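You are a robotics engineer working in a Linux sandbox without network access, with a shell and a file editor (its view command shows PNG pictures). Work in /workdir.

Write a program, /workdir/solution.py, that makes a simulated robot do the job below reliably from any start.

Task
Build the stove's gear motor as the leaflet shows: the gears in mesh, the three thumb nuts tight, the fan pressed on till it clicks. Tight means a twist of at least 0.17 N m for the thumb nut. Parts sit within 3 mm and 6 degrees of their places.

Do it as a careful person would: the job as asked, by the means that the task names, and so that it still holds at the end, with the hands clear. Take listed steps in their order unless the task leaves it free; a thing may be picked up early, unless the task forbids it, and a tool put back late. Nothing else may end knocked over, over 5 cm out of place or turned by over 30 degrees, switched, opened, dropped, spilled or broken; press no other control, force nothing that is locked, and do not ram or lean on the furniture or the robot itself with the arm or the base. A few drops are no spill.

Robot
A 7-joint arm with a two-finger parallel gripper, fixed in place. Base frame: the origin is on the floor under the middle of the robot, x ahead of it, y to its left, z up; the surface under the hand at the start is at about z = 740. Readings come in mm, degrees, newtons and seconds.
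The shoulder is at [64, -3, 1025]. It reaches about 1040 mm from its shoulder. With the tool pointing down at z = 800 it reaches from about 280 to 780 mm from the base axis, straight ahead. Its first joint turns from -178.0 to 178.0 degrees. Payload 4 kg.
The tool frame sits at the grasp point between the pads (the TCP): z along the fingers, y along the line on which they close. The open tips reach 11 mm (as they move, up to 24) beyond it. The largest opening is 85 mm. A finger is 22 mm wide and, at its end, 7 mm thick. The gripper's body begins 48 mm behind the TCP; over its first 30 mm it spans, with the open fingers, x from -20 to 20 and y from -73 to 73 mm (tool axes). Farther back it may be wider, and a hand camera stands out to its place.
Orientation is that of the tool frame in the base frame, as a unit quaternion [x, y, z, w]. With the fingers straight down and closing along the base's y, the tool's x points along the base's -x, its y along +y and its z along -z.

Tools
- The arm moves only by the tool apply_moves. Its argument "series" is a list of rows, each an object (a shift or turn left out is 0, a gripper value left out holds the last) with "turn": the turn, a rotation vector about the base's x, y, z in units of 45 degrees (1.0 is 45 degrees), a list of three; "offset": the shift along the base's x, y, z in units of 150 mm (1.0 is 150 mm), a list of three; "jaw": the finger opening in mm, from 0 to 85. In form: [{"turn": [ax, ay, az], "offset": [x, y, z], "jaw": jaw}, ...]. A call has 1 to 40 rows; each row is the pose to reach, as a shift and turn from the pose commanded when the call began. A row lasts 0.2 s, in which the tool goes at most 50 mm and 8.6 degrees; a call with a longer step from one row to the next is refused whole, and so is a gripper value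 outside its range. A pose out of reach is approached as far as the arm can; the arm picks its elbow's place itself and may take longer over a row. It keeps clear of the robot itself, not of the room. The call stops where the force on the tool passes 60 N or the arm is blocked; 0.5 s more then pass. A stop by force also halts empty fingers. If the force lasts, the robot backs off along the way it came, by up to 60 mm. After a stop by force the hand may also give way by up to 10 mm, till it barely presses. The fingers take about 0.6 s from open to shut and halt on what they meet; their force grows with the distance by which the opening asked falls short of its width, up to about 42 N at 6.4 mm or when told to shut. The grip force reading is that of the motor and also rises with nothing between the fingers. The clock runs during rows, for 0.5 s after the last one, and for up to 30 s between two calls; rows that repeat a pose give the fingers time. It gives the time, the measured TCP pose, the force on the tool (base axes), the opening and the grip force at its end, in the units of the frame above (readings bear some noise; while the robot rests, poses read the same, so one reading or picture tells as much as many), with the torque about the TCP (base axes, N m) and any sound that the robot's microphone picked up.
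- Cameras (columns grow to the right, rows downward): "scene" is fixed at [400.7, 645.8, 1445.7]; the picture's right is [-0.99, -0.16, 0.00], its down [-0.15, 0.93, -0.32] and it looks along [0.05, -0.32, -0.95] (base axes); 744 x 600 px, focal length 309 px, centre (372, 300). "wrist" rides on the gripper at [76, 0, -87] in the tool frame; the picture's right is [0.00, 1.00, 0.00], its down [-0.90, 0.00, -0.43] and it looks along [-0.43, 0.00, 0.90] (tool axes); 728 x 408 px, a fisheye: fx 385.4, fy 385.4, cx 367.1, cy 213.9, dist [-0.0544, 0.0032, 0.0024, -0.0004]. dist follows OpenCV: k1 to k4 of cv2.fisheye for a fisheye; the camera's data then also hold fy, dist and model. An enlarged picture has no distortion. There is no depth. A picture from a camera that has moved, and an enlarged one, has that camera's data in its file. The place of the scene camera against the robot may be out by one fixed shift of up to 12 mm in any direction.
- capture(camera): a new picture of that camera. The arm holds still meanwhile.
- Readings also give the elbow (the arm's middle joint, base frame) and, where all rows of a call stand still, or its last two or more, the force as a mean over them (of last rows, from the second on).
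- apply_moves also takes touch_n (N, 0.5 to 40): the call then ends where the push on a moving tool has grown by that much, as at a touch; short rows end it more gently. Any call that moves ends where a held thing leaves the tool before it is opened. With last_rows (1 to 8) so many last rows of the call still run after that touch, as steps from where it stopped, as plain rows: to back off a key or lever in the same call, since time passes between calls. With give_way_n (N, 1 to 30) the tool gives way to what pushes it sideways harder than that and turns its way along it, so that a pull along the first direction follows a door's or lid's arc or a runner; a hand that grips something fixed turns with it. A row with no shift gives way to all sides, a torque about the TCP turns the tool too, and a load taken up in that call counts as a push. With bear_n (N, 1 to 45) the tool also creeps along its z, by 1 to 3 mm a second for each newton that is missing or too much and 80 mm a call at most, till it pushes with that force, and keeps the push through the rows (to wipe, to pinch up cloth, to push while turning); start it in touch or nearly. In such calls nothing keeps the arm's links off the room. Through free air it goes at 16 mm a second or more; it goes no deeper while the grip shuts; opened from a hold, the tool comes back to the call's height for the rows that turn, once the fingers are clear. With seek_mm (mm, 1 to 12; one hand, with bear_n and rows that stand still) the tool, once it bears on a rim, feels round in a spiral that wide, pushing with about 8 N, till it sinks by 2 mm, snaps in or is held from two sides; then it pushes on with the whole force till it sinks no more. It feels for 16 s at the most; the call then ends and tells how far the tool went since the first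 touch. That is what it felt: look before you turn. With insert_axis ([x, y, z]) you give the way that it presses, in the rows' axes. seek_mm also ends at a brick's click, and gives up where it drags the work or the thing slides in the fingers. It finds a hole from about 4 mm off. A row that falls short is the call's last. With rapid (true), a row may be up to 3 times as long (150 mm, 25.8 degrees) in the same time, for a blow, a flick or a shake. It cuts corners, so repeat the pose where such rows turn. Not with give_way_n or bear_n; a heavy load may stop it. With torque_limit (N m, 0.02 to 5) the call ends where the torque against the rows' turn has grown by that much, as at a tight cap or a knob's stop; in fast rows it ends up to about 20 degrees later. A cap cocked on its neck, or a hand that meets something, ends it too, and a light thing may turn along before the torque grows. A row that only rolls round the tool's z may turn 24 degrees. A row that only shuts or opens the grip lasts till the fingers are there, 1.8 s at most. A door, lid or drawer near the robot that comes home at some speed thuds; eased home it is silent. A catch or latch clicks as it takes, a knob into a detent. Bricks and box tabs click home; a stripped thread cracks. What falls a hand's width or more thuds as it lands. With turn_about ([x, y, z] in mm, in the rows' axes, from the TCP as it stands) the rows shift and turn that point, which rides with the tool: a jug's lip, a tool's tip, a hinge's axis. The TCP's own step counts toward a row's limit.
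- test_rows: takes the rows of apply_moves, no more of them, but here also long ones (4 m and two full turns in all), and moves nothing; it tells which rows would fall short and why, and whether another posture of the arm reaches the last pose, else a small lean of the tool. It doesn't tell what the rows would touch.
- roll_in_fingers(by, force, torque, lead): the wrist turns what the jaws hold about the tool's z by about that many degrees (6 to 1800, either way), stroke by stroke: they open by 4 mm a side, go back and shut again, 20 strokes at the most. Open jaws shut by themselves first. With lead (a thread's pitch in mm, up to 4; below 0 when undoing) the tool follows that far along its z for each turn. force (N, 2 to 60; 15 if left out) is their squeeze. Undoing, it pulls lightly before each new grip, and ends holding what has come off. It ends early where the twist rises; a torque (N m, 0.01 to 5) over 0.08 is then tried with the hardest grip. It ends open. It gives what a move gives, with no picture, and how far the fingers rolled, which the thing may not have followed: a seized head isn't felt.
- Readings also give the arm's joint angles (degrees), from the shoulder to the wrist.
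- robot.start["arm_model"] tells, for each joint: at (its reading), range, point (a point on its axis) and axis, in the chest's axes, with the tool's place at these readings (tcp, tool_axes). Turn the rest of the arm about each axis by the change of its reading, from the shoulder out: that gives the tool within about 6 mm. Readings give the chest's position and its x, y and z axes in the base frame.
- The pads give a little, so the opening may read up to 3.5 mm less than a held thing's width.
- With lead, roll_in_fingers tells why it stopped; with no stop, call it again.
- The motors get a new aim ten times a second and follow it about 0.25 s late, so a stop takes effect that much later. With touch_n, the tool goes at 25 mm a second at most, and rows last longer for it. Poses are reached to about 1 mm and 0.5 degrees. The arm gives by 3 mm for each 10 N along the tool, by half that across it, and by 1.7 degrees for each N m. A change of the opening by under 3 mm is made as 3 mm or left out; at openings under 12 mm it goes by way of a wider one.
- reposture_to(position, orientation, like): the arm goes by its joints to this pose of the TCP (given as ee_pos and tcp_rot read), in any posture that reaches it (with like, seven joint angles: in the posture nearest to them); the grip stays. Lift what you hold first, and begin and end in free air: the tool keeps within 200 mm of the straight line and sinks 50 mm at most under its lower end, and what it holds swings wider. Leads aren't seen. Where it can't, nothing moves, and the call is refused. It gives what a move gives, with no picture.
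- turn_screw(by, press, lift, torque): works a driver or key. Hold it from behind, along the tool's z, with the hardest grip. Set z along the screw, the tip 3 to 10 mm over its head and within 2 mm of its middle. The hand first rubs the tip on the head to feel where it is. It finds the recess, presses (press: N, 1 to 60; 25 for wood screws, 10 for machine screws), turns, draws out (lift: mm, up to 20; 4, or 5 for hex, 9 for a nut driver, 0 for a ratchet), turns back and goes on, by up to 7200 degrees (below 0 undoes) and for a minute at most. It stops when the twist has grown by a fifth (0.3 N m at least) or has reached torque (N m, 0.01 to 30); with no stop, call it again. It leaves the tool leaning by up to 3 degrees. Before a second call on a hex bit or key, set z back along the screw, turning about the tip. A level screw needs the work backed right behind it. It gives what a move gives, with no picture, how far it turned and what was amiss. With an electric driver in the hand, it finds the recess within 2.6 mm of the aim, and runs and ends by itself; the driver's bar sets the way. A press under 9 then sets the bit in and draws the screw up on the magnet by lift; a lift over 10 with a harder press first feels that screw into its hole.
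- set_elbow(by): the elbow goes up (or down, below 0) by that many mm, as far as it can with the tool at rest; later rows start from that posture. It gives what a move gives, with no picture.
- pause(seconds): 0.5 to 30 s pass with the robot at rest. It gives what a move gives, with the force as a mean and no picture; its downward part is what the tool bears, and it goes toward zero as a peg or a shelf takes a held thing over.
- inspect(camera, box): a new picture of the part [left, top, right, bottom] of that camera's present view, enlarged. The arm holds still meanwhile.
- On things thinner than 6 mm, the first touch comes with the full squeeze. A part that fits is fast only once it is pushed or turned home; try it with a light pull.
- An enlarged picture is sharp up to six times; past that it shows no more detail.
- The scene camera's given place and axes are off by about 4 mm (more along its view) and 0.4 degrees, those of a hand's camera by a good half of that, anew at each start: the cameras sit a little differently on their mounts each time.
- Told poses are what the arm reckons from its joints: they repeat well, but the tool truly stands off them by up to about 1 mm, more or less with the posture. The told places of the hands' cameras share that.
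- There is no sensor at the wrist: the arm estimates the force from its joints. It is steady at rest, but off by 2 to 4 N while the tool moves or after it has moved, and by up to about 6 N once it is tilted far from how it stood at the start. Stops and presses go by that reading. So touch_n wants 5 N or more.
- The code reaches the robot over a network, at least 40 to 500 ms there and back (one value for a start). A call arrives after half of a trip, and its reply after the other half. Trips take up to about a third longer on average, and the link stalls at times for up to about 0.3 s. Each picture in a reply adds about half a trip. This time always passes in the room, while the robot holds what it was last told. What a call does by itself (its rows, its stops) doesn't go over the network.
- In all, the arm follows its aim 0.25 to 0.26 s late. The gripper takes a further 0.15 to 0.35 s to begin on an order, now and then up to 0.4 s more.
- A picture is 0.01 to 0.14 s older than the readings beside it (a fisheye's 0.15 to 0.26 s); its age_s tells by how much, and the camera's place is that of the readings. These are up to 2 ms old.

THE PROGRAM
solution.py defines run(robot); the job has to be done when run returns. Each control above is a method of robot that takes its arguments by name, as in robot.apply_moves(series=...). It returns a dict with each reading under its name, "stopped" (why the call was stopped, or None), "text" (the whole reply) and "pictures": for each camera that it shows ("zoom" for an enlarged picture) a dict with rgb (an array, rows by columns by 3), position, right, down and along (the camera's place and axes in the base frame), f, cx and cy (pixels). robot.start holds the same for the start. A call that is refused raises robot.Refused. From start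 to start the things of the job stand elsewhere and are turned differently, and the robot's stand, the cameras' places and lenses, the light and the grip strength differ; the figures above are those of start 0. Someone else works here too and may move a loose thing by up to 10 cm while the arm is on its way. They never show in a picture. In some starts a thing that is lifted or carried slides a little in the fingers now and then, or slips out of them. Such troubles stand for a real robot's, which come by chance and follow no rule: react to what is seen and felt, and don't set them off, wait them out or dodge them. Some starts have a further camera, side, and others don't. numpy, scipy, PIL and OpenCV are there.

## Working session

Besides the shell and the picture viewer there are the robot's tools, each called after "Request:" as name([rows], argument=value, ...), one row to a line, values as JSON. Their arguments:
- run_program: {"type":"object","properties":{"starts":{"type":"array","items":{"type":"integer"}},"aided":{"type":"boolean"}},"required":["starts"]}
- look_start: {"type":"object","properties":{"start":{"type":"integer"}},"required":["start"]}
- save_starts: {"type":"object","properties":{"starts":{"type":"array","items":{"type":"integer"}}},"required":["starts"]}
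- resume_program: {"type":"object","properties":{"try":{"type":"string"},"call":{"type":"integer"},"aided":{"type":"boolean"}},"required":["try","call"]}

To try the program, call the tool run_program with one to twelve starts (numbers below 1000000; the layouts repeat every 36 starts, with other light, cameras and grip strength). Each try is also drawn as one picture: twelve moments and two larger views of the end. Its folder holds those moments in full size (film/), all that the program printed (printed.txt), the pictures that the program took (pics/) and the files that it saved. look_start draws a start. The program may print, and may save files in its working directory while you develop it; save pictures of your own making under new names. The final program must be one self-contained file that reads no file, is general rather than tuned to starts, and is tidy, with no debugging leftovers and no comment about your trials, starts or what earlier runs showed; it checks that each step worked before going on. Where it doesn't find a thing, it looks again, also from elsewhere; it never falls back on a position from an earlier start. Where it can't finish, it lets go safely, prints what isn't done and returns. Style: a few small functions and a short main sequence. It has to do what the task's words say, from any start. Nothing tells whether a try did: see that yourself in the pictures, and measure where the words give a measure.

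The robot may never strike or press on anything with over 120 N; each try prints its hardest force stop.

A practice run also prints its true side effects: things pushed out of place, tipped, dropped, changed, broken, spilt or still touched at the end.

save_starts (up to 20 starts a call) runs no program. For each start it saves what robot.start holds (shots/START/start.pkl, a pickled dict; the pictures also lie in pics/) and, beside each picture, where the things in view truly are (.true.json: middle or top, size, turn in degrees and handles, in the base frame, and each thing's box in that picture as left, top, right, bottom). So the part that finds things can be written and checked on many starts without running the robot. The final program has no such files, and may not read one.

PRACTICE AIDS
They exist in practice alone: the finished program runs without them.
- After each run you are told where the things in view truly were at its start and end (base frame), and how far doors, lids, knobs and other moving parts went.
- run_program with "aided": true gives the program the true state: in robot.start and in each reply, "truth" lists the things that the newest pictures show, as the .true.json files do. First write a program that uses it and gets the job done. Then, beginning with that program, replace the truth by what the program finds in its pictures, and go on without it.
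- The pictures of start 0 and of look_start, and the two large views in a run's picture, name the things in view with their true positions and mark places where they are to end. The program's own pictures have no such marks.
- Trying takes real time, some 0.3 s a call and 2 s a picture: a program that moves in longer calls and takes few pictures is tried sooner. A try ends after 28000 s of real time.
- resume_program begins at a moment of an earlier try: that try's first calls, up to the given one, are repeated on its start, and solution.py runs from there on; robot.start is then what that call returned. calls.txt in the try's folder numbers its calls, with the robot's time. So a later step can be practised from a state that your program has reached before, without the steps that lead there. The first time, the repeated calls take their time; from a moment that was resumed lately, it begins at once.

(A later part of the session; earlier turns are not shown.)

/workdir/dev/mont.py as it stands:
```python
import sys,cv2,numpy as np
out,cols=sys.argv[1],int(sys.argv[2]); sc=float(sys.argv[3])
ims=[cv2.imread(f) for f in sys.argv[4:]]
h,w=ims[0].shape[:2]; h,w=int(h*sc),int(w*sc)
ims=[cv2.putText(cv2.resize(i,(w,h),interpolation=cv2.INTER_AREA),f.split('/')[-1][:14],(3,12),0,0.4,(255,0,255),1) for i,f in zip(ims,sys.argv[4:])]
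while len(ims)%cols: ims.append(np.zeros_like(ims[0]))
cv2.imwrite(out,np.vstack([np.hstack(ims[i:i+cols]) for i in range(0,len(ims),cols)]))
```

Request:
run_program(starts=[5,8,24], aided=true)

```text
start 5: the program ran to its end; ended at 327 s after 162 calls; force stops 0; side effects: none; picture: runs/012_start5/film.png
truly, at the start (base frame, mm): flanged bush middle [303.0, 349.0, 747.0], turned 174.0 degrees; output gear middle [256.0, 694.0, 781.0], turned 29.0 degrees; brass gear middle [314.0, 526.0, 770.0], turned -60.0 degrees; nylon gear middle [503.0, 533.0, 753.0], turned -150.0 degrees; spacer sleeve middle [416.0, 236.0, 765.0], turned 109.0 degrees; spacer sleeve middle [119.0, 520.0, 765.0], turned -123.0 degrees; spacer sleeve middle [474.0, 594.0, 765.0], turned 45.0 degrees; motor rotor middle [210.0, 486.0, 792.0], turned 26.0 degrees; top plate middle [811.0, 154.0, 775.0], turned -47.0 degrees; motor coil middle [501.0, 66.0, 754.0], turned -43.0 degrees; bearing bridge middle [652.0, 42.0, 766.0], turned -35.0 degrees; thumb nut middle [612.0, -40.0, 747.0], turned 106.0 degrees; thumb nut middle [819.0, -93.0, 747.0], turned 81.0 degrees; thumb nut middle [758.0, -63.0, 759.0], turned 108.0 degrees; cooling fan middle [653.0, -94.0, 750.0], turned -51.0 degrees
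truly, at the end (base frame, mm): output gear middle [507.0, 356.0, 811.0], turned 13.0 degrees; brass gear middle [532.0, 331.0, 798.0], turned -133.0 degrees; nylon gear middle [557.0, 306.0, 801.0], turned -141.0 degrees; spacer sleeve middle [475.0, 387.0, 789.0], turned 75.0 degrees; spacer sleeve middle [477.0, 471.0, 748.0], turned 135.0 degrees; spacer sleeve middle [474.0, 594.0, 765.0], turned 45.0 degrees; motor rotor middle [210.0, 486.0, 792.0], turned 26.0 degrees; top plate middle [811.0, 154.0, 775.0], turned -47.0 degrees; motor coil middle [501.0, 66.0, 754.0], turned -43.0 degrees; bearing bridge middle [652.0, 42.0, 766.0], turned -35.0 degrees; thumb nut middle [612.0, -40.0, 747.0], turned 106.0 degrees; thumb nut middle [819.0, -93.0, 747.0], turned 81.0 degrees; thumb nut middle [758.0, -63.0, 759.0], turned 108.0 degrees; cooling fan middle [653.0, -94.0, 750.0], turned -51.0 degrees; peg board middle [307.0, 513.0, 761.0], turned -45.0 degrees; gear motor leaflet middle [761.0, 548.0, 873.0], turned -44.0 degrees
FAILED the arm did not get there (stopped in row 15: the held thing left the tool; the commanded pose is now the measured one)
time 326.5

start 8: the program ran to its end; ended at 938 s after 337 calls; force stops 0; side effects: none; picture: runs/012_start8/film.png
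truly, at the start (base frame, mm): flanged bush middle [402.0, 398.0, 747.0], turned -114.0 degrees; output gear middle [112.0, 392.0, 781.0], turned 3.0 degrees; brass gear middle [558.0, 374.0, 758.0], turned 168.0 degrees; nylon gear middle [417.0, 552.0, 753.0], turned -115.0 degrees; spacer sleeve middle [341.0, 445.0, 777.0], turned 87.0 degrees; spacer sleeve middle [471.0, 401.0, 765.0], turned -116.0 degrees; spacer sleeve middle [205.0, 301.0, 765.0], turned 31.0 degrees; motor rotor middle [283.0, 204.0, 780.0], turned 63.0 degrees; top plate middle [748.0, 108.0, 775.0], turned -44.0 degrees; motor coil middle [854.0, -27.0, 765.0], turned -151.0 degrees; bearing bridge middle [525.0, 111.0, 759.0], turned 73.0 degrees; thumb nut middle [696.0, 260.0, 747.0], turned 144.0 degrees; thumb nut middle [710.0, -215.0, 747.0], turned -143.0 degrees; thumb nut middle [773.0, -153.0, 747.0], turned -164.0 degrees; cooling fan middle [713.0, -95.0, 762.0], turned -1.0 degrees; parts board middle [720.0, 35.0, 752.0], turned -44.0 degrees
truly, at the end (base frame, mm): output gear middle [507.0, 286.0, 807.0], turned -34.0 degrees; brass gear middle [532.0, 260.0, 796.0], turned 127.0 degrees; nylon gear middle [557.0, 235.0, 801.0], turned -144.0 degrees; spacer sleeve middle [475.0, 317.0, 789.0], turned 29.0 degrees; spacer sleeve middle [612.0, 242.0, 789.0], turned -135.0 degrees; spacer sleeve middle [549.0, 180.0, 789.0], turned -15.0 degrees; motor rotor middle [587.0, 208.0, 839.0], turned 72.0 degrees; top plate middle [533.0, 260.0, 826.0], turned -45.0 degrees; motor coil middle [622.0, 169.0, 767.0], turned 42.0 degrees; bearing bridge middle [581.0, 212.0, 847.0], turned 135.0 degrees; thumb nut middle [475.0, 317.0, 830.0], turned 153.0 degrees;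 thumb nut middle [612.0, 242.0, 868.0], turned -124.0 degrees; thumb nut middle [773.0, -153.0, 747.0], turned -164.0 degrees; cooling fan middle [713.0, -95.0, 762.0], turned -1.0 degrees; gear motor leaflet middle [714.0, 496.0, 873.0], turned -46.0 degrees; parts board middle [721.0, 34.0, 752.0], turned -44.0 degrees
FAILED no plan for the nut
time 937.4

start 24: the program ran to its end; ended at 102 s after 44 calls; force stops 0; side effects: none; picture: runs/012_start24/film.png
truly, at the start (base frame, mm): flanged bush middle [266.0, 580.0, 759.0], turned -11.0 degrees; output gear middle [172.0, 330.0, 781.0], turned -56.0 degrees; brass gear middle [561.0, 371.0, 758.0], turned -82.0 degrees; nylon gear middle [108.0, 397.0, 753.0], turned 142.0 degrees; spacer sleeve middle [344.0, 250.0, 765.0], turned 77.0 degrees; spacer sleeve middle [80.0, 502.0, 765.0], turned -137.0 degrees; spacer sleeve middle [286.0, 348.0, 765.0], turned -120.0 degrees; motor rotor middle [288.0, 201.0, 780.0], turned 102.0 degrees; top plate middle [686.0, 172.0, 775.0], turned -45.0 degrees; motor coil middle [489.0, 105.0, 769.0], turned -68.0 degrees; bearing bridge middle [389.0, 164.0, 759.0], turned 31.0 degrees; thumb nut middle [776.0, -73.0, 747.0], turned -145.0 degrees; thumb nut middle [524.0, 181.0, 747.0], turned 107.0 degrees; thumb nut middle [771.0, 226.0, 747.0], turned 90.0 degrees; cooling fan middle [578.0, -69.0, 750.0], turned 18.0 degrees
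truly, at the end (base frame, mm): flanged bush middle [356.0, 587.0, 759.0], turned -16.0 degrees; output gear middle [172.0, 330.0, 781.0], turned -56.0 degrees; brass gear middle [561.0, 371.0, 758.0], turned -82.0 degrees; nylon gear middle [108.0, 397.0, 753.0], turned 142.0 degrees; spacer sleeve middle [344.0, 250.0, 765.0], turned 77.0 degrees; spacer sleeve middle [80.0, 502.0, 765.0], turned -137.0 degrees; spacer sleeve middle [286.0, 348.0, 765.0], turned -120.0 degrees; motor rotor middle [288.0, 201.0, 780.0], turned 102.0 degrees; top plate middle [686.0, 172.0, 775.0], turned -45.0 degrees; motor coil middle [489.0, 105.0, 769.0], turned -68.0 degrees; bearing bridge middle [389.0, 164.0, 759.0], turned 31.0 degrees; thumb nut middle [524.0, 181.0, 747.0], turned 107.0 degrees; cooling fan middle [578.0, -69.0, 750.0], turned 18.0 degrees; peg board middle [280.0, 575.0, 761.0], turned -48.0 degrees
FAILED the bush is not where it was
time 102.1
```

```bash
cd /workdir; cat runs/012_start8/log.txt | cut -c1-520; echo; cat runs/012_start5/log.txt | cut -c1-250 | head -36
```

```text
base (505.9 284.6 763.2) -44.98 mount (-1.3 0.53 0.63)
pick bush lean 0.00 share 0.68 moved (-0.10 0.76 0.05) tilt 0.17
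 gripped 23.20 41.30 (-0.10 -0.20 1.2)
 sight share 0.34 slid (0.22 0.00 0.00) (0.00 -0.00 -0.00) host (0.07 0.03 -0.01 0.00)
 lowered stopped in row 6: the force on the tool changed by as much as was asked; the commanded pose now lies on the row's line, as far along as the tool got off (-0.13 0.67 5.8) F (-0.40 -1.3 1.9) T (0.16 0.11 -0.18) jaw 23.20 None
 lowered stopped in row 5: the force on the tool changed by as much as was asked; the commanded pose now lies on the row's line, as far along as the tool got off (-0.13 0.54 5.5) F (0.60 1.8 0.90) T (0.15 0.01 -0.12) jaw 23.20 None
 lowered stopped in row 6: the force on the tool changed by as much as was asked; the commanded pose now lies on the row's line, as far along as the tool got off (-0.24 0.91 4.6) F (0.90 2.7 -0.20) T (0.26 0.11 -0.29) jaw 23.20 None
 lowered stopped in row 6: the force on the tool changed by as much as was asked; the commanded pose now lies on the row's line, as far along as the tool got off (-0.35 0.98 4.5) F (0.00 2.4 0.70) T (-0.10 -0.01 -0.11) jaw 23.20 None
 seated share 0.34 off (-0.01 -0.01 2.0) tilt 0.10
pick output gear lean 0.00 share 0.77 moved (0.64 -0.51 0.05) tilt 0.15
 gripped 12.10 40.90 (-0.90 0.70 1.3)
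 sight share 0.34 slid (0.24 -0.00 -0.00) (-0.00 0.01 1.1) host (-0.03 -0.19 -0.01 0.00)
 lowered stopped in row 7: the force on the tool changed by as much as was asked; the commanded pose now lies on the row's line, as far along as the tool got off (0.13 0.20 8.3) F (-3.4 0.90 -0.60) T (-0.09 0.00 -0.03) jaw 12.10 None
 lowered stopped in row 6: the force on the tool changed by as much as was asked; the commanded pose now lies on the row's line, as far along as the tool got off (0.53 0.81 8.2) F (-3.6 1.1 0.30) T (0.00 0.19 -0.20) jaw 12.10 None
 lowered stopped in row 5: the force on the tool changed by as much as was asked; the commanded pose now lies on the row's line, as far along as the tool got off (0.22 0.02 8.0) F (-2.3 2.0 -0.60) T (-0.15 0.14 0.02) jaw 11.50 None
 lowered stopped in row 5: the force on the tool changed by as much as was asked; the commanded pose now lies on the row's line, as far along as the tool got off (0.12 0.23 8.0) F (-2.3 2.3 -2.7) T (0.05 -0.03 -0.24) jaw 11.50 None
 seated share 0.30 off (0.03 -0.01 0.54) tilt 0.09
pick brass gear lean 0.00 share 0.77 moved (0.21 -0.33 0.05) tilt 0.20
 gripped 13.70 40.40 (-0.80 -0.20 0.90)
 sight share 0.43 slid (0.95 -0.01 0.02) (0.00 0.02 -0.79) host (0.26 -0.10 -0.01 0.00)
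 lowered stopped in row 4: the force on the tool changed by as much as was asked; the commanded pose now lies on the row's line, as far along as the tool got off (-1.3 -0.95 39.3) F (-0.90 1.4 1.5) T (-0.27 0.00 -0.19) jaw 13.70 None
 lowered None off (1.6 0.60 -2.3) F (3.7 2.3 1.8) T (0.02 0.02 0.09) jaw 13.70 None
 seated share 0.74 off (0.03 -0.04 0.27) tilt 0.12
pick nylon gear lean 0.00 share 0.63 moved (0.62 -0.05 0.04) tilt 0.29
 gripped 13.70 41.10 (-0.20 -0.90 2.5)
 sight share 0.38 slid (0.01 0.00 -0.00) (0.00 0.01 -0.53) host (0.30 -0.44 -0.00 0.00)
 lowered None off (-0.72 0.52 -0.21) F (-0.30 2.5 6.6) T (-0.04 0.17 -0.22) jaw 13.70 None
 seated share 0.58 off (0.01 0.00 -0.28) tilt 0.12
pick sleeve lean 0.00 share 0.81 moved (1.2 -0.31 -0.00) tilt 0.11
 gripped 16.00 41.30 (-0.10 0.20 0.60)
 sight share 0.19 slid (0.14 0.00 0.00) (-0.00 0.00 0.00) host (-0.31 0.31 0.00 0.00)
 lowered stopped in row 32: the force on the tool changed by as much as was asked; the commanded pose now lies on the row's line, as far along as the tool got off (-0.08 0.63 0.97) F (0.60 1.6 1.9) T (-0.06 0.07 0.05) jaw 16.00 None
 seated share 0.57 off (0.00 -0.01 1.5) tilt 0.11
pick sleeve lean 0.00 share 0.76 moved (0.20 -0.19 0.04) tilt 0.15
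 gripped 15.70 40.60 (0.40 -0.80 1.3)
 sight share 0.22 slid (-0.06 0.00 -0.00) (-0.00 0.02 0.00) host (0.36 -0.51 0.00 0.00)
 lowered stopped in row 7: the force on the tool changed by as much as was asked; the commanded pose now lies on the row's line, as far along as the tool got off (-0.48 0.37 0.89) F (-1.6 0.30 1.2) T (-0.09 -0.05 -0.11) jaw 15.70 None
 seated share 0.75 off (0.02 0.01 1.0) tilt 0.11
pick sleeve lean 0.00 share 0.77 moved (0.46 0.05 0.01) tilt 0.11
 gripped 16.00 40.90 (0.60 0.20 0.60)
 sight share 0.18 slid (0.16 -0.00 -0.00) (0.00 0.00 0.00) host (0.25 -0.36 -0.01 -0.00)
 lowered stopped in row 7: the force on the tool changed by as much as was asked; the commanded pose now lies on the row's line, as far along as the tool got off (-0.35 0.61 0.98) F (0.40 0.30 2.1) T (0.04 0.07 -0.09) jaw 16.00 None
 seated share 0.55 off (0.02 -0.01 1.2) tilt 0.10
pick top plate lean 0.00 share 0.66 moved (0.45 0.03 -0.24) tilt 0.20
 gripped 34.00 40.90 (-0.50 -0.60 0.10)
 sight share 0.50 slid (0.59 -0.03 -0.19) (-0.00 0.17 -0.10) host (-0.20 0.32 -0.01 0.00)
 lowered stopped in row 10: the force on the tool changed by as much as was asked; the commanded pose now lies on the row's line, as far along as the tool got off (0.38 0.20 40.1) F (0.50 -0.30 0.60) T (-0.19 0.19 -0.10) jaw 34.00 None
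 lowered stopped in row 11: the force on the tool changed by as much as was asked; the commanded pose now lies on the row's line, as far along as the tool got off (0.78 -0.30 23.3) F (-0.10 0.60 -1.6) T (-0.26 0.05 -0.15) jaw 34.00 None
 lowered stopped in row 6: the force on the tool changed by as much as was asked; the commanded pose now lies on the row's line, as far along as the tool got off (0.38 -0.10 21.8) F (0.50 0.70 -2.4) T (-0.16 -0.44 -0.02) jaw 34.00 None
 lowered stopped in row 6: the force on the tool changed by as much as was asked; the commanded pose now lies on the row's line, as far along as the tool got off (0.48 -0.10 21.8) F (2.4 0.10 -2.0) T (-0.20 -0.02 -0.06) jaw 34.00 None
 seated share 0.19 off (0.02 -0.05 1.6) tilt 0.10
pick rotor lean 0.00 share 0.75 moved (0.44 -0.72 0.07) tilt 0.18
 gripped 25.60 40.50 (-0.70 -0.40 0.50)
 sight share 0.42 slid (0.09 0.01 -0.00) (0.00 0.05 -0.01) host (-0.35 0.28 0.00 0.00)
 lowered stopped in row 19: the force on the tool changed by as much as was asked; the commanded pose now lies on the row's line, as far along as the tool got off (0.53 0.32 7.2) F (-0.30 -0.30 1.4) T (-0.14 0.07 0.01) jaw 25.60 None
 lowered stopped in row 6: the force on the tool changed by as much as was asked; the commanded pose now lies on the row's line, as far along as the tool got off (0.03 -0.18 7.4) F (-0.90 0.00 1.5) T (-0.08 -0.10 -0.10) jaw 25.60 None
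 lowered stopped in row 6: the force on the tool changed by as much as was asked; the commanded pose now lies on the row's line, as far along as the tool got off (0.63 0.11 7.2) F (0.00 -0.10 0.20) T (-0.15 -0.08 -0.21) jaw 25.60 None
 lowered stopped in row 5: the force on the tool changed by as much as was asked; the commanded pose now lies on the row's line, as far along as the tool got off (-0.17 -0.19 7.3) F (0.70 -1.1 1.3) T (0.05 0.02 -0.08) jaw 25.60 None
 seated share 0.20 off (0.00 0.00 0.23) tilt 0.10
pick coil lean -30.00 share 0.72 moved (0.12 -0.48 0.02) tilt 6.64
 gripped 58.00 41.30 (0.20 -0.50 -0.80)
 sight share 0.70 slid (-0.05 -0.05 -0.09) (-0.01 0.03 -0.08) host (0.45 0.35 -0.00 0.00)
 lowered stopped in row 5: the force on the tool changed by as much as was asked; the commanded pose now lies on the row's line, as far along as the tool got off (2.6 -0.74 49.3) F (1.1 -1.4 -0.50) T (0.05 0.04 -0.11) jaw 58.00 None
 lowered stopped in row 5: the force on the tool changed by as much as was asked; the commanded pose now lies on the row's line, as far along as the tool got off (0.95 0.76 48.6) F (1.6 -1.7 -2.8) T (0.00 0.26 -0.18) jaw 58.00 None
 lowered stopped in row 5: the force on the tool changed by as much as was asked; the commanded pose now lies on the row's line, as far along as the tool got off (-0.05 -0.54 48.2) F (1.2 -2.2 -2.4) T (0.18 0.29 -0.24) jaw 58.00 None
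 lowered stopped in row 5: the force on the tool changed by as much as was asked; the commanded pose now lies on the row's line, as far along as the tool got off (0.15 -0.24 48.3) F (1.3 -1.7 -3.3) T (0.06 0.18 -0.03) jaw 58.00 None
 seated share 0.16 off (0.01 0.00 -0.00) tilt 0.11
pick bridge lean -7.50 share 0.82 moved (-0.01 0.07 0.15) tilt 0.12
 gripped 20.00 40.60 (-0.50 0.20 0.50)
 sight share 0.33 slid (-0.75 0.00 -0.02) (0.00 -0.03 -0.01) host (0.37 -0.06 -0.01 0.00)
 lowered stopped in row 15: the force on the tool changed by as much as was asked; the commanded pose now lies on the row's line, as far along as the tool got off (-0.11 0.25 21.1) F (-0.80 0.60 1.5) T (-0.03 0.32 -0.20) jaw 20.00 None
 lowered stopped in row 5: the force on the tool changed by as much as was asked; the commanded pose now lies on the row's line, as far along as the tool got off (-0.21 0.05 21.0) F (-0.60 0.00 0.80) T (-0.22 -0.12 -0.21) jaw 20.00 None
 lowered stopped in row 5: the force on the tool changed by as much as was asked; the commanded pose now lies on the row's line, as far along as the tool got off (0.19 -0.05 21.3) F (-0.80 0.60 0.60) T (-0.23 -0.22 -0.12) jaw 20.00 None
 lowered stopped in row 5: the force on the tool changed by as much as was asked; the commanded pose now lies on the row's line, as far along as the tool got off (0.19 0.05 21.1) F (-0.70 0.50 0.40) T (-0.17 0.07 -0.17) jaw 20.00 None
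 seated share 0.33 off (-0.00 0.00 -0.97) tilt 0.06
pick nut lean 0.00 share 0.75 moved (0.65 0.01 -0.01) tilt 0.05
 gripped 24.80 40.80 (0.40 -0.80 0.40)
 sight share 0.45 slid (-0.67 0.00 -0.01) (-0.00 0.01 -0.00) host (0.86 0.26 -0.01 -0.00)
 lowered stopped in row 5: the force on the tool changed by as much as was asked; the commanded pose now lies on the row's line, as far along as the tool got off (-0.68 1.1 9.7) F (0.30 0.80 0.60) T (-0.43 -0.07 -0.17) jaw 24.80 None
 roll (-1.8 0.82 7.4) None time: 679.0 | ee_pos: [474.8, 317.1, 859.4] | tcp_rot: [-0.172, 0.985, 0.002, 0.007] | wrist_force: [-0.9, -0.4, 0.2] | mean force: [-0.81, -0.52, 0.23] | ft_torque: [-0.01, 0.01, -0.21] | grip_width: 37.6 | grasp_force: 0.1 | joint angles: [62.4, 44.1, 43.4, 88.3, -33.4, 60.3, -170.7] | elbow: [203.0, 259.0, 1324.2] | chest position: [-0.1, -0.0, 1024.8] | chest axes: [[1.0, 0.0, 0.0], [0.0, 1.0, 0.0], [0.0, 0.0, 1.0]
 roll (-1.8 0.92 4.8) None time: 751.2 | ee_pos: [474.8, 317.2, 856.8] | tcp_rot: [-0.169, 0.986, -0.004, 0.006] | wrist_force: [1.4, 0.1, 1.2] | mean force: [1.26, 0.03, 1.28] | ft_torque: [-0.22, 0.14, -0.01] | grip_width: 37.3 | grasp_force: 0.1 | joint angles: [62.5, 44.5, 43.2, 88.0, -32.7, 60.3, -171.8] | elbow: [204.1, 260.9, 1321.8] | chest position: [-0.1, -0.0, 1024.8] | chest axes: [[1.0, 0.0, 0.0], [0.0, 1.0, 0.0], [0.0, 0.0, 1.0]] | f
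 roll (-2.0 -0.08 4.3) the twist at the wrist rose to the torque asked for time: 790.9 | ee_pos: [474.6, 316.2, 856.3] | tcp_rot: [0.81, -0.587, 0.008, -0.003] | wrist_force: [-0.4, 0.5, -0.5] | mean force: [-0.38, 0.54, -0.57] | ft_torque: [-0.29, -0.06, -0.05] | grip_width: 37.3 | grasp_force: 0.1 | joint angles: [49.8, 39.8, 20.2, 87.8, -14.9, 54.4, -97.2] | elbow: [238.9, 203.1, 1347.1] | chest position: [-0.1, -0.0, 1024.8] | chest axes: [[1.0, 0.0, 0.0], [0.0, 1.0, 0.0], [0.0, 0.0, 1.0]
 seated share 0.45 off (-0.01 -0.00 2.9) tilt 0.10
pick nut lean 0.00 share 0.76 moved (0.51 -0.66 -0.02) tilt 0.07
 gripped 24.80 41.80 (-0.30 0.90 -0.40)
 sight share 0.50 slid (-0.85 0.00 -0.02) (0.00 0.00 -0.00) host (0.66 0.27 -0.01 -0.00)
 lowered stopped in row 6: the force on the tool changed by as much as was asked; the commanded pose now lies on the row's line, as far along as the tool got off (-0.41 0.40 8.5) F (0.60 0.70 0.30) T (-0.20 0.17 -0.16) jaw 24.80 None
 roll (-1.1 -0.10 6.1) None time: 891.4 | ee_pos: [612.1, 242.2, 890.4] | tcp_rot: [-0.171, 0.985, 0.006, -0.006] | wrist_force: [-0.1, 0.3, 1.5] | mean force: [-0.18, 0.26, 1.63] | ft_torque: [-0.15, 0.21, -0.17] | grip_width: 37.6 | grasp_force: 0.1 | joint angles: [39.5, 50.7, 36.7, 63.6, -29.3, 75.0, -165.9] | elbow: [317.0, 203.0, 1289.0] | chest position: [-0.1, -0.0, 1024.8] | chest axes: [[1.0, 0.0, 0.0], [0.0, 1.0, 0.0], [0.0, 0.0, 1.0]]
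 roll (-0.91 -0.10 6.1) the twist at the wrist rose to the torque asked for time: 933.4 | ee_pos: [612.3, 242.2, 890.4] | tcp_rot: [0.986, -0.166, -0.009, -0.002] | wrist_force: [-0.1, -0.4, 0.2] | mean force: [-0.09, -0.42, 0.17] | ft_torque: [-0.05, -0.03, -0.13] | grip_width: 37.3 | grasp_force: 0.1 | joint angles: [25.0, 47.7, 4.1, 62.4, -4.1, 70.8, -40.0] | elbow: [344.8, 126.9, 1307.7] | chest position: [-0.1, -0.0, 1024.8] | chest axes: [[1.0, 0.0, 0.0], [0.0, 1.0, 0.0], [0.0, 0.0, 1.0]
 seated share 0.33 off (0.00 -0.01 0.30) tilt 0.11
Traceback (most recent call last):
  File "solution.py", line 1097, in run
    do_step(arm,bench,step)
    ~~~~~~~^^^^^^^^^^^^^^^^
  File "solution.py", line 1059, in do_step
    raise Trouble(f"no plan for the {step.kind.name}")
<run_path>.Trouble: no plan for the nut


base (505.3 357.0 762.9) -44.93 mount (-2.1 -1.7 6.4)
pick bush lean 0.00 share 0.73 moved (0.43 -0.21 -0.00) tilt 0.05
 gripped 23.10 37.50 (0.90 0.10 -0.40)
 sight share 0.62 slid (-0.68 -0.01 -0.01) (-0.00 -0.03 -0.00) host (-0.30 -0.22 -0.01 -0.00)
 lowered stopped in row 6: the force on the tool changed by as much as was asked; the commanded pose now lies on the row's line, as far along as the tool got off (0.56 0.42 5.7) F (1.2 1.8 1.6) T (-0.27 0.22 0.25) jaw 23.10 None
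 lowered stopped in row 6: the force on the tool changed by as much as was asked; the commanded pose now lies on the row's line, as far along as the tool got off (0.17 0.19 5.4) F (0.20 0.90 1.0) T (-0.17 0.02 -0.13) jaw 23.10 None
 lowered stopped in row 6: the force on the tool changed by as much as was asked; the commanded pose now lies on the row's line, as far along as the tool got off (-0.02 -0.43 5.5) F (-0.40 1.2 1.4) T (0.16 0.07 -0.05) jaw 23.10 None
 lowered stopped in row 6: the force on the tool changed by as much as was asked; the commanded pose now lies on the row's line, as far along as the tool got off (0.39 -0.26 5.4) F (-0.70 -0.30 0.20) T (-0.15 0.12 0.08) jaw 23.10 None
 seated share 0.70 off (0.00 -0.01 4.5) tilt 0.09
pick output gear lean -7.50 share 0.77 moved (0.18 -0.42 0.04) tilt 0.18
 gripped 12.00 38.20 (0.70 0.30 1.1)
 sight share 0.65 slid (-0.22 -0.02 -0.04) (0.00 0.16 -1.1) host (0.03 -0.38 0.01 0.00)
 lowered stopped in row 8: the force on the tool changed by as much as was asked; the commanded pose now lies on the row's line, as far along as the tool got off (0.08 -0.40 5.9) F (1.0 -0.40 0.10) T (-0.24 -0.09 0.23) jaw 12.00 None
 lowered stopped in row 6: the force on the tool changed by as much as was asked; the commanded pose now lies on the row's line, as far along as the tool got off (0.10 -0.04 5.8) F (2.1 -1.9 0.90) T (-0.09 0.11 0.21) jaw 12.00 None
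 lowered stopped in row 5: the force on the tool changed by as much as was asked; the commanded pose now lies on the row's line, as far along as the tool got off (0.32 0.72 5.4) F (2.4 -2.2 -1.5) T (-0.15 0.08 0.22) jaw 12.00 None
 lowered stopped in row 5: the force on the tool changed by as much as was asked; the commanded pose now lies on the row's line, as far along as the tool got off (0.13 0.37 5.1) F (2.1 0.00 0.50) T (-0.05 -0.22 0.14) jaw 12.00 None
 seated share 0.45 off (-0.04 0.01 2.5) tilt 0.09
pick brass gear lean 0.00 share 0.71 moved (0.47 -0.29 -0.02) tilt 0.13
 gripped 14.10 38.00 (1.1 0.30 1.7)
 sight share 0.74 slid (-1.3 0.00 -0.02) (-0.00 -0.04 -0.08) host (-0.02 -0.12 0.00 0.00)
 lowered stopped in row 22: the force on the tool changed by as much as was asked; the commanded pose now lies on the row's line, as far along as the tool got off (-0.59 -0.01 2.4) F (-0.30 0.70 1.9) T (-0.05 -0.10 0.21) jaw 14.10 None
 seated share 0.72 off (-0.01 -0.01 2.5) tilt 0.14
pick nylon gear lean 0.00 share 0.64 moved (0.36 -0.52 0.02) tilt 0.06
 gripped 13.50 38.30 (1.8 -0.80 0.50)
 sight share 0.52 slid (0.24 -0.03 0.02) (0.00 -0.03 -0.19) host (0.41 -0.31 0.00 0.00)
 lowered stopped in row 15: the force on the tool changed by as much as was asked; the commanded pose now lies on the row's line, as far along as the tool got off (0.24 -0.23 8.5) F (0.40 0.60 1.5) T (0.04 -0.01 0.35) jaw 13.50 None
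 lowered stopped in row 6: the force on the tool changed by as much as was asked; the commanded pose now lies on the row's line, as far along as the tool got off (0.02 -0.53 8.4) F (0.70 1.3 1.2) T (-0.18 -0.05 0.19) jaw 13.50 None
 lowered None off (0.31 -0.32 0.05) F (0.50 -1.6 8.5) T (-0.09 -0.03 0.20) jaw 13.50 None
 seated share 0.57 off (-0.04 -0.01 0.09) tilt 0.07
pick sleeve lean 0.00 share 0.82 moved (-0.01 -0.66 -0.03) tilt 0.13
 gripped 15.60 37.80 (-1.4 0.30 1.1)
 sight share 0.66 slid (-0.59 0.03 -0.03) (-0.01 0.02 -0.00) host (-0.15 0.06 -0.00 0.00)
 lowered None off (-0.05 0.13 0.71) F (-2.0 -0.90 8.3) T (-0.07 -0.19 0.14) jaw 15.60 None
 seated share 0.66 off (0.02 -0.02 1.7) tilt 0.16
pick sleeve lean 0.00 share 0.78 moved (0.45 0.22 0.00) tilt 0.15
 gripped 15.90 37.90 (0.00 0.00 1.3)
```

View /workdir/runs/012_start8/film.png

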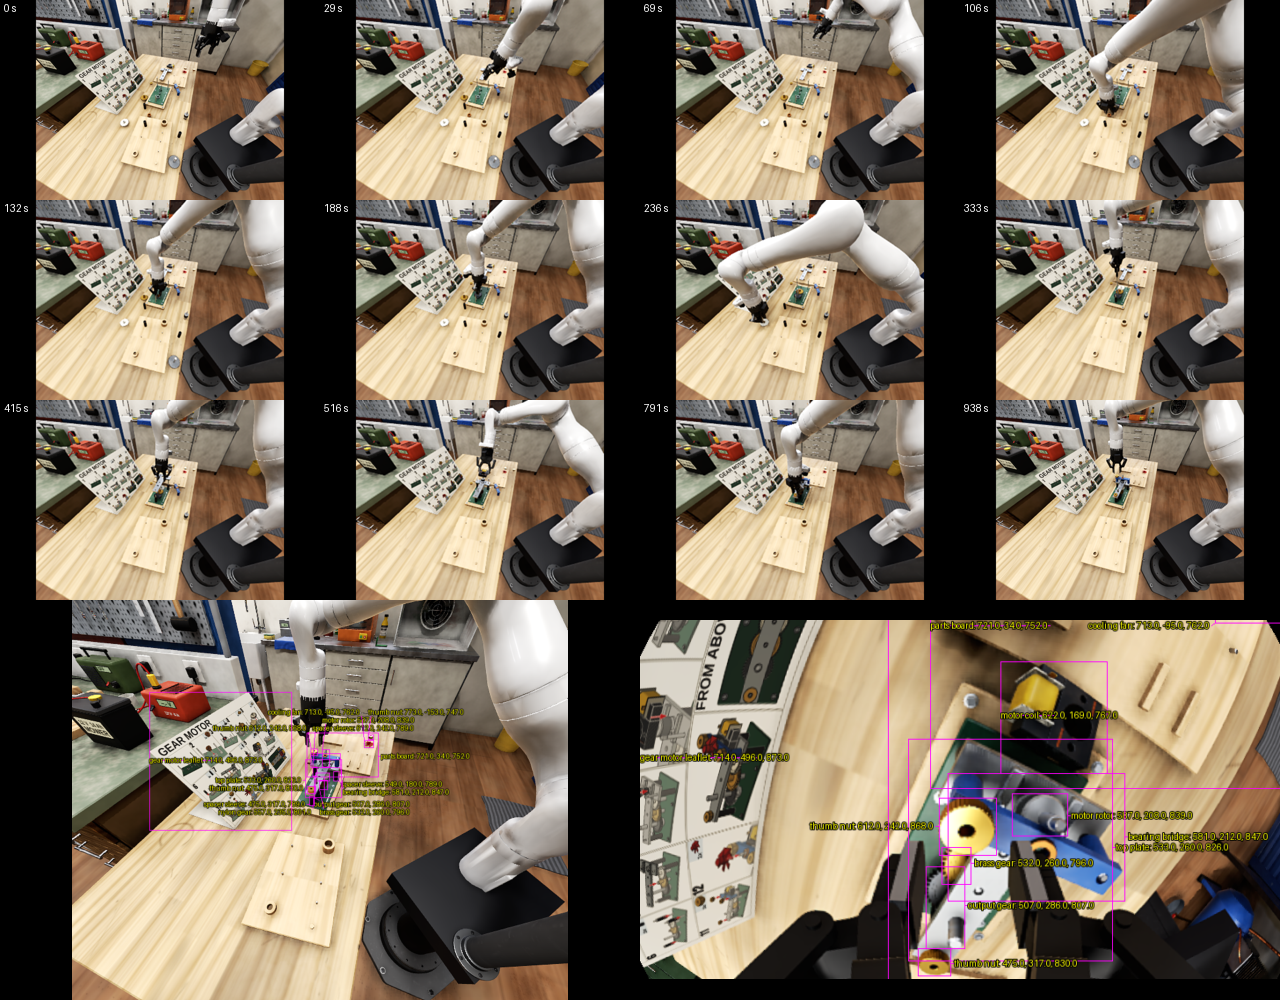

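```bash
cd /workdir; ls runs/012_start8/pics/*zoom.png | wc -l; python dev/mont.py view/a.png 6 0.37 $(ls runs/012_start8/pics/*zoom.png | tail -n +21 | head -36)
```

```text
59
```

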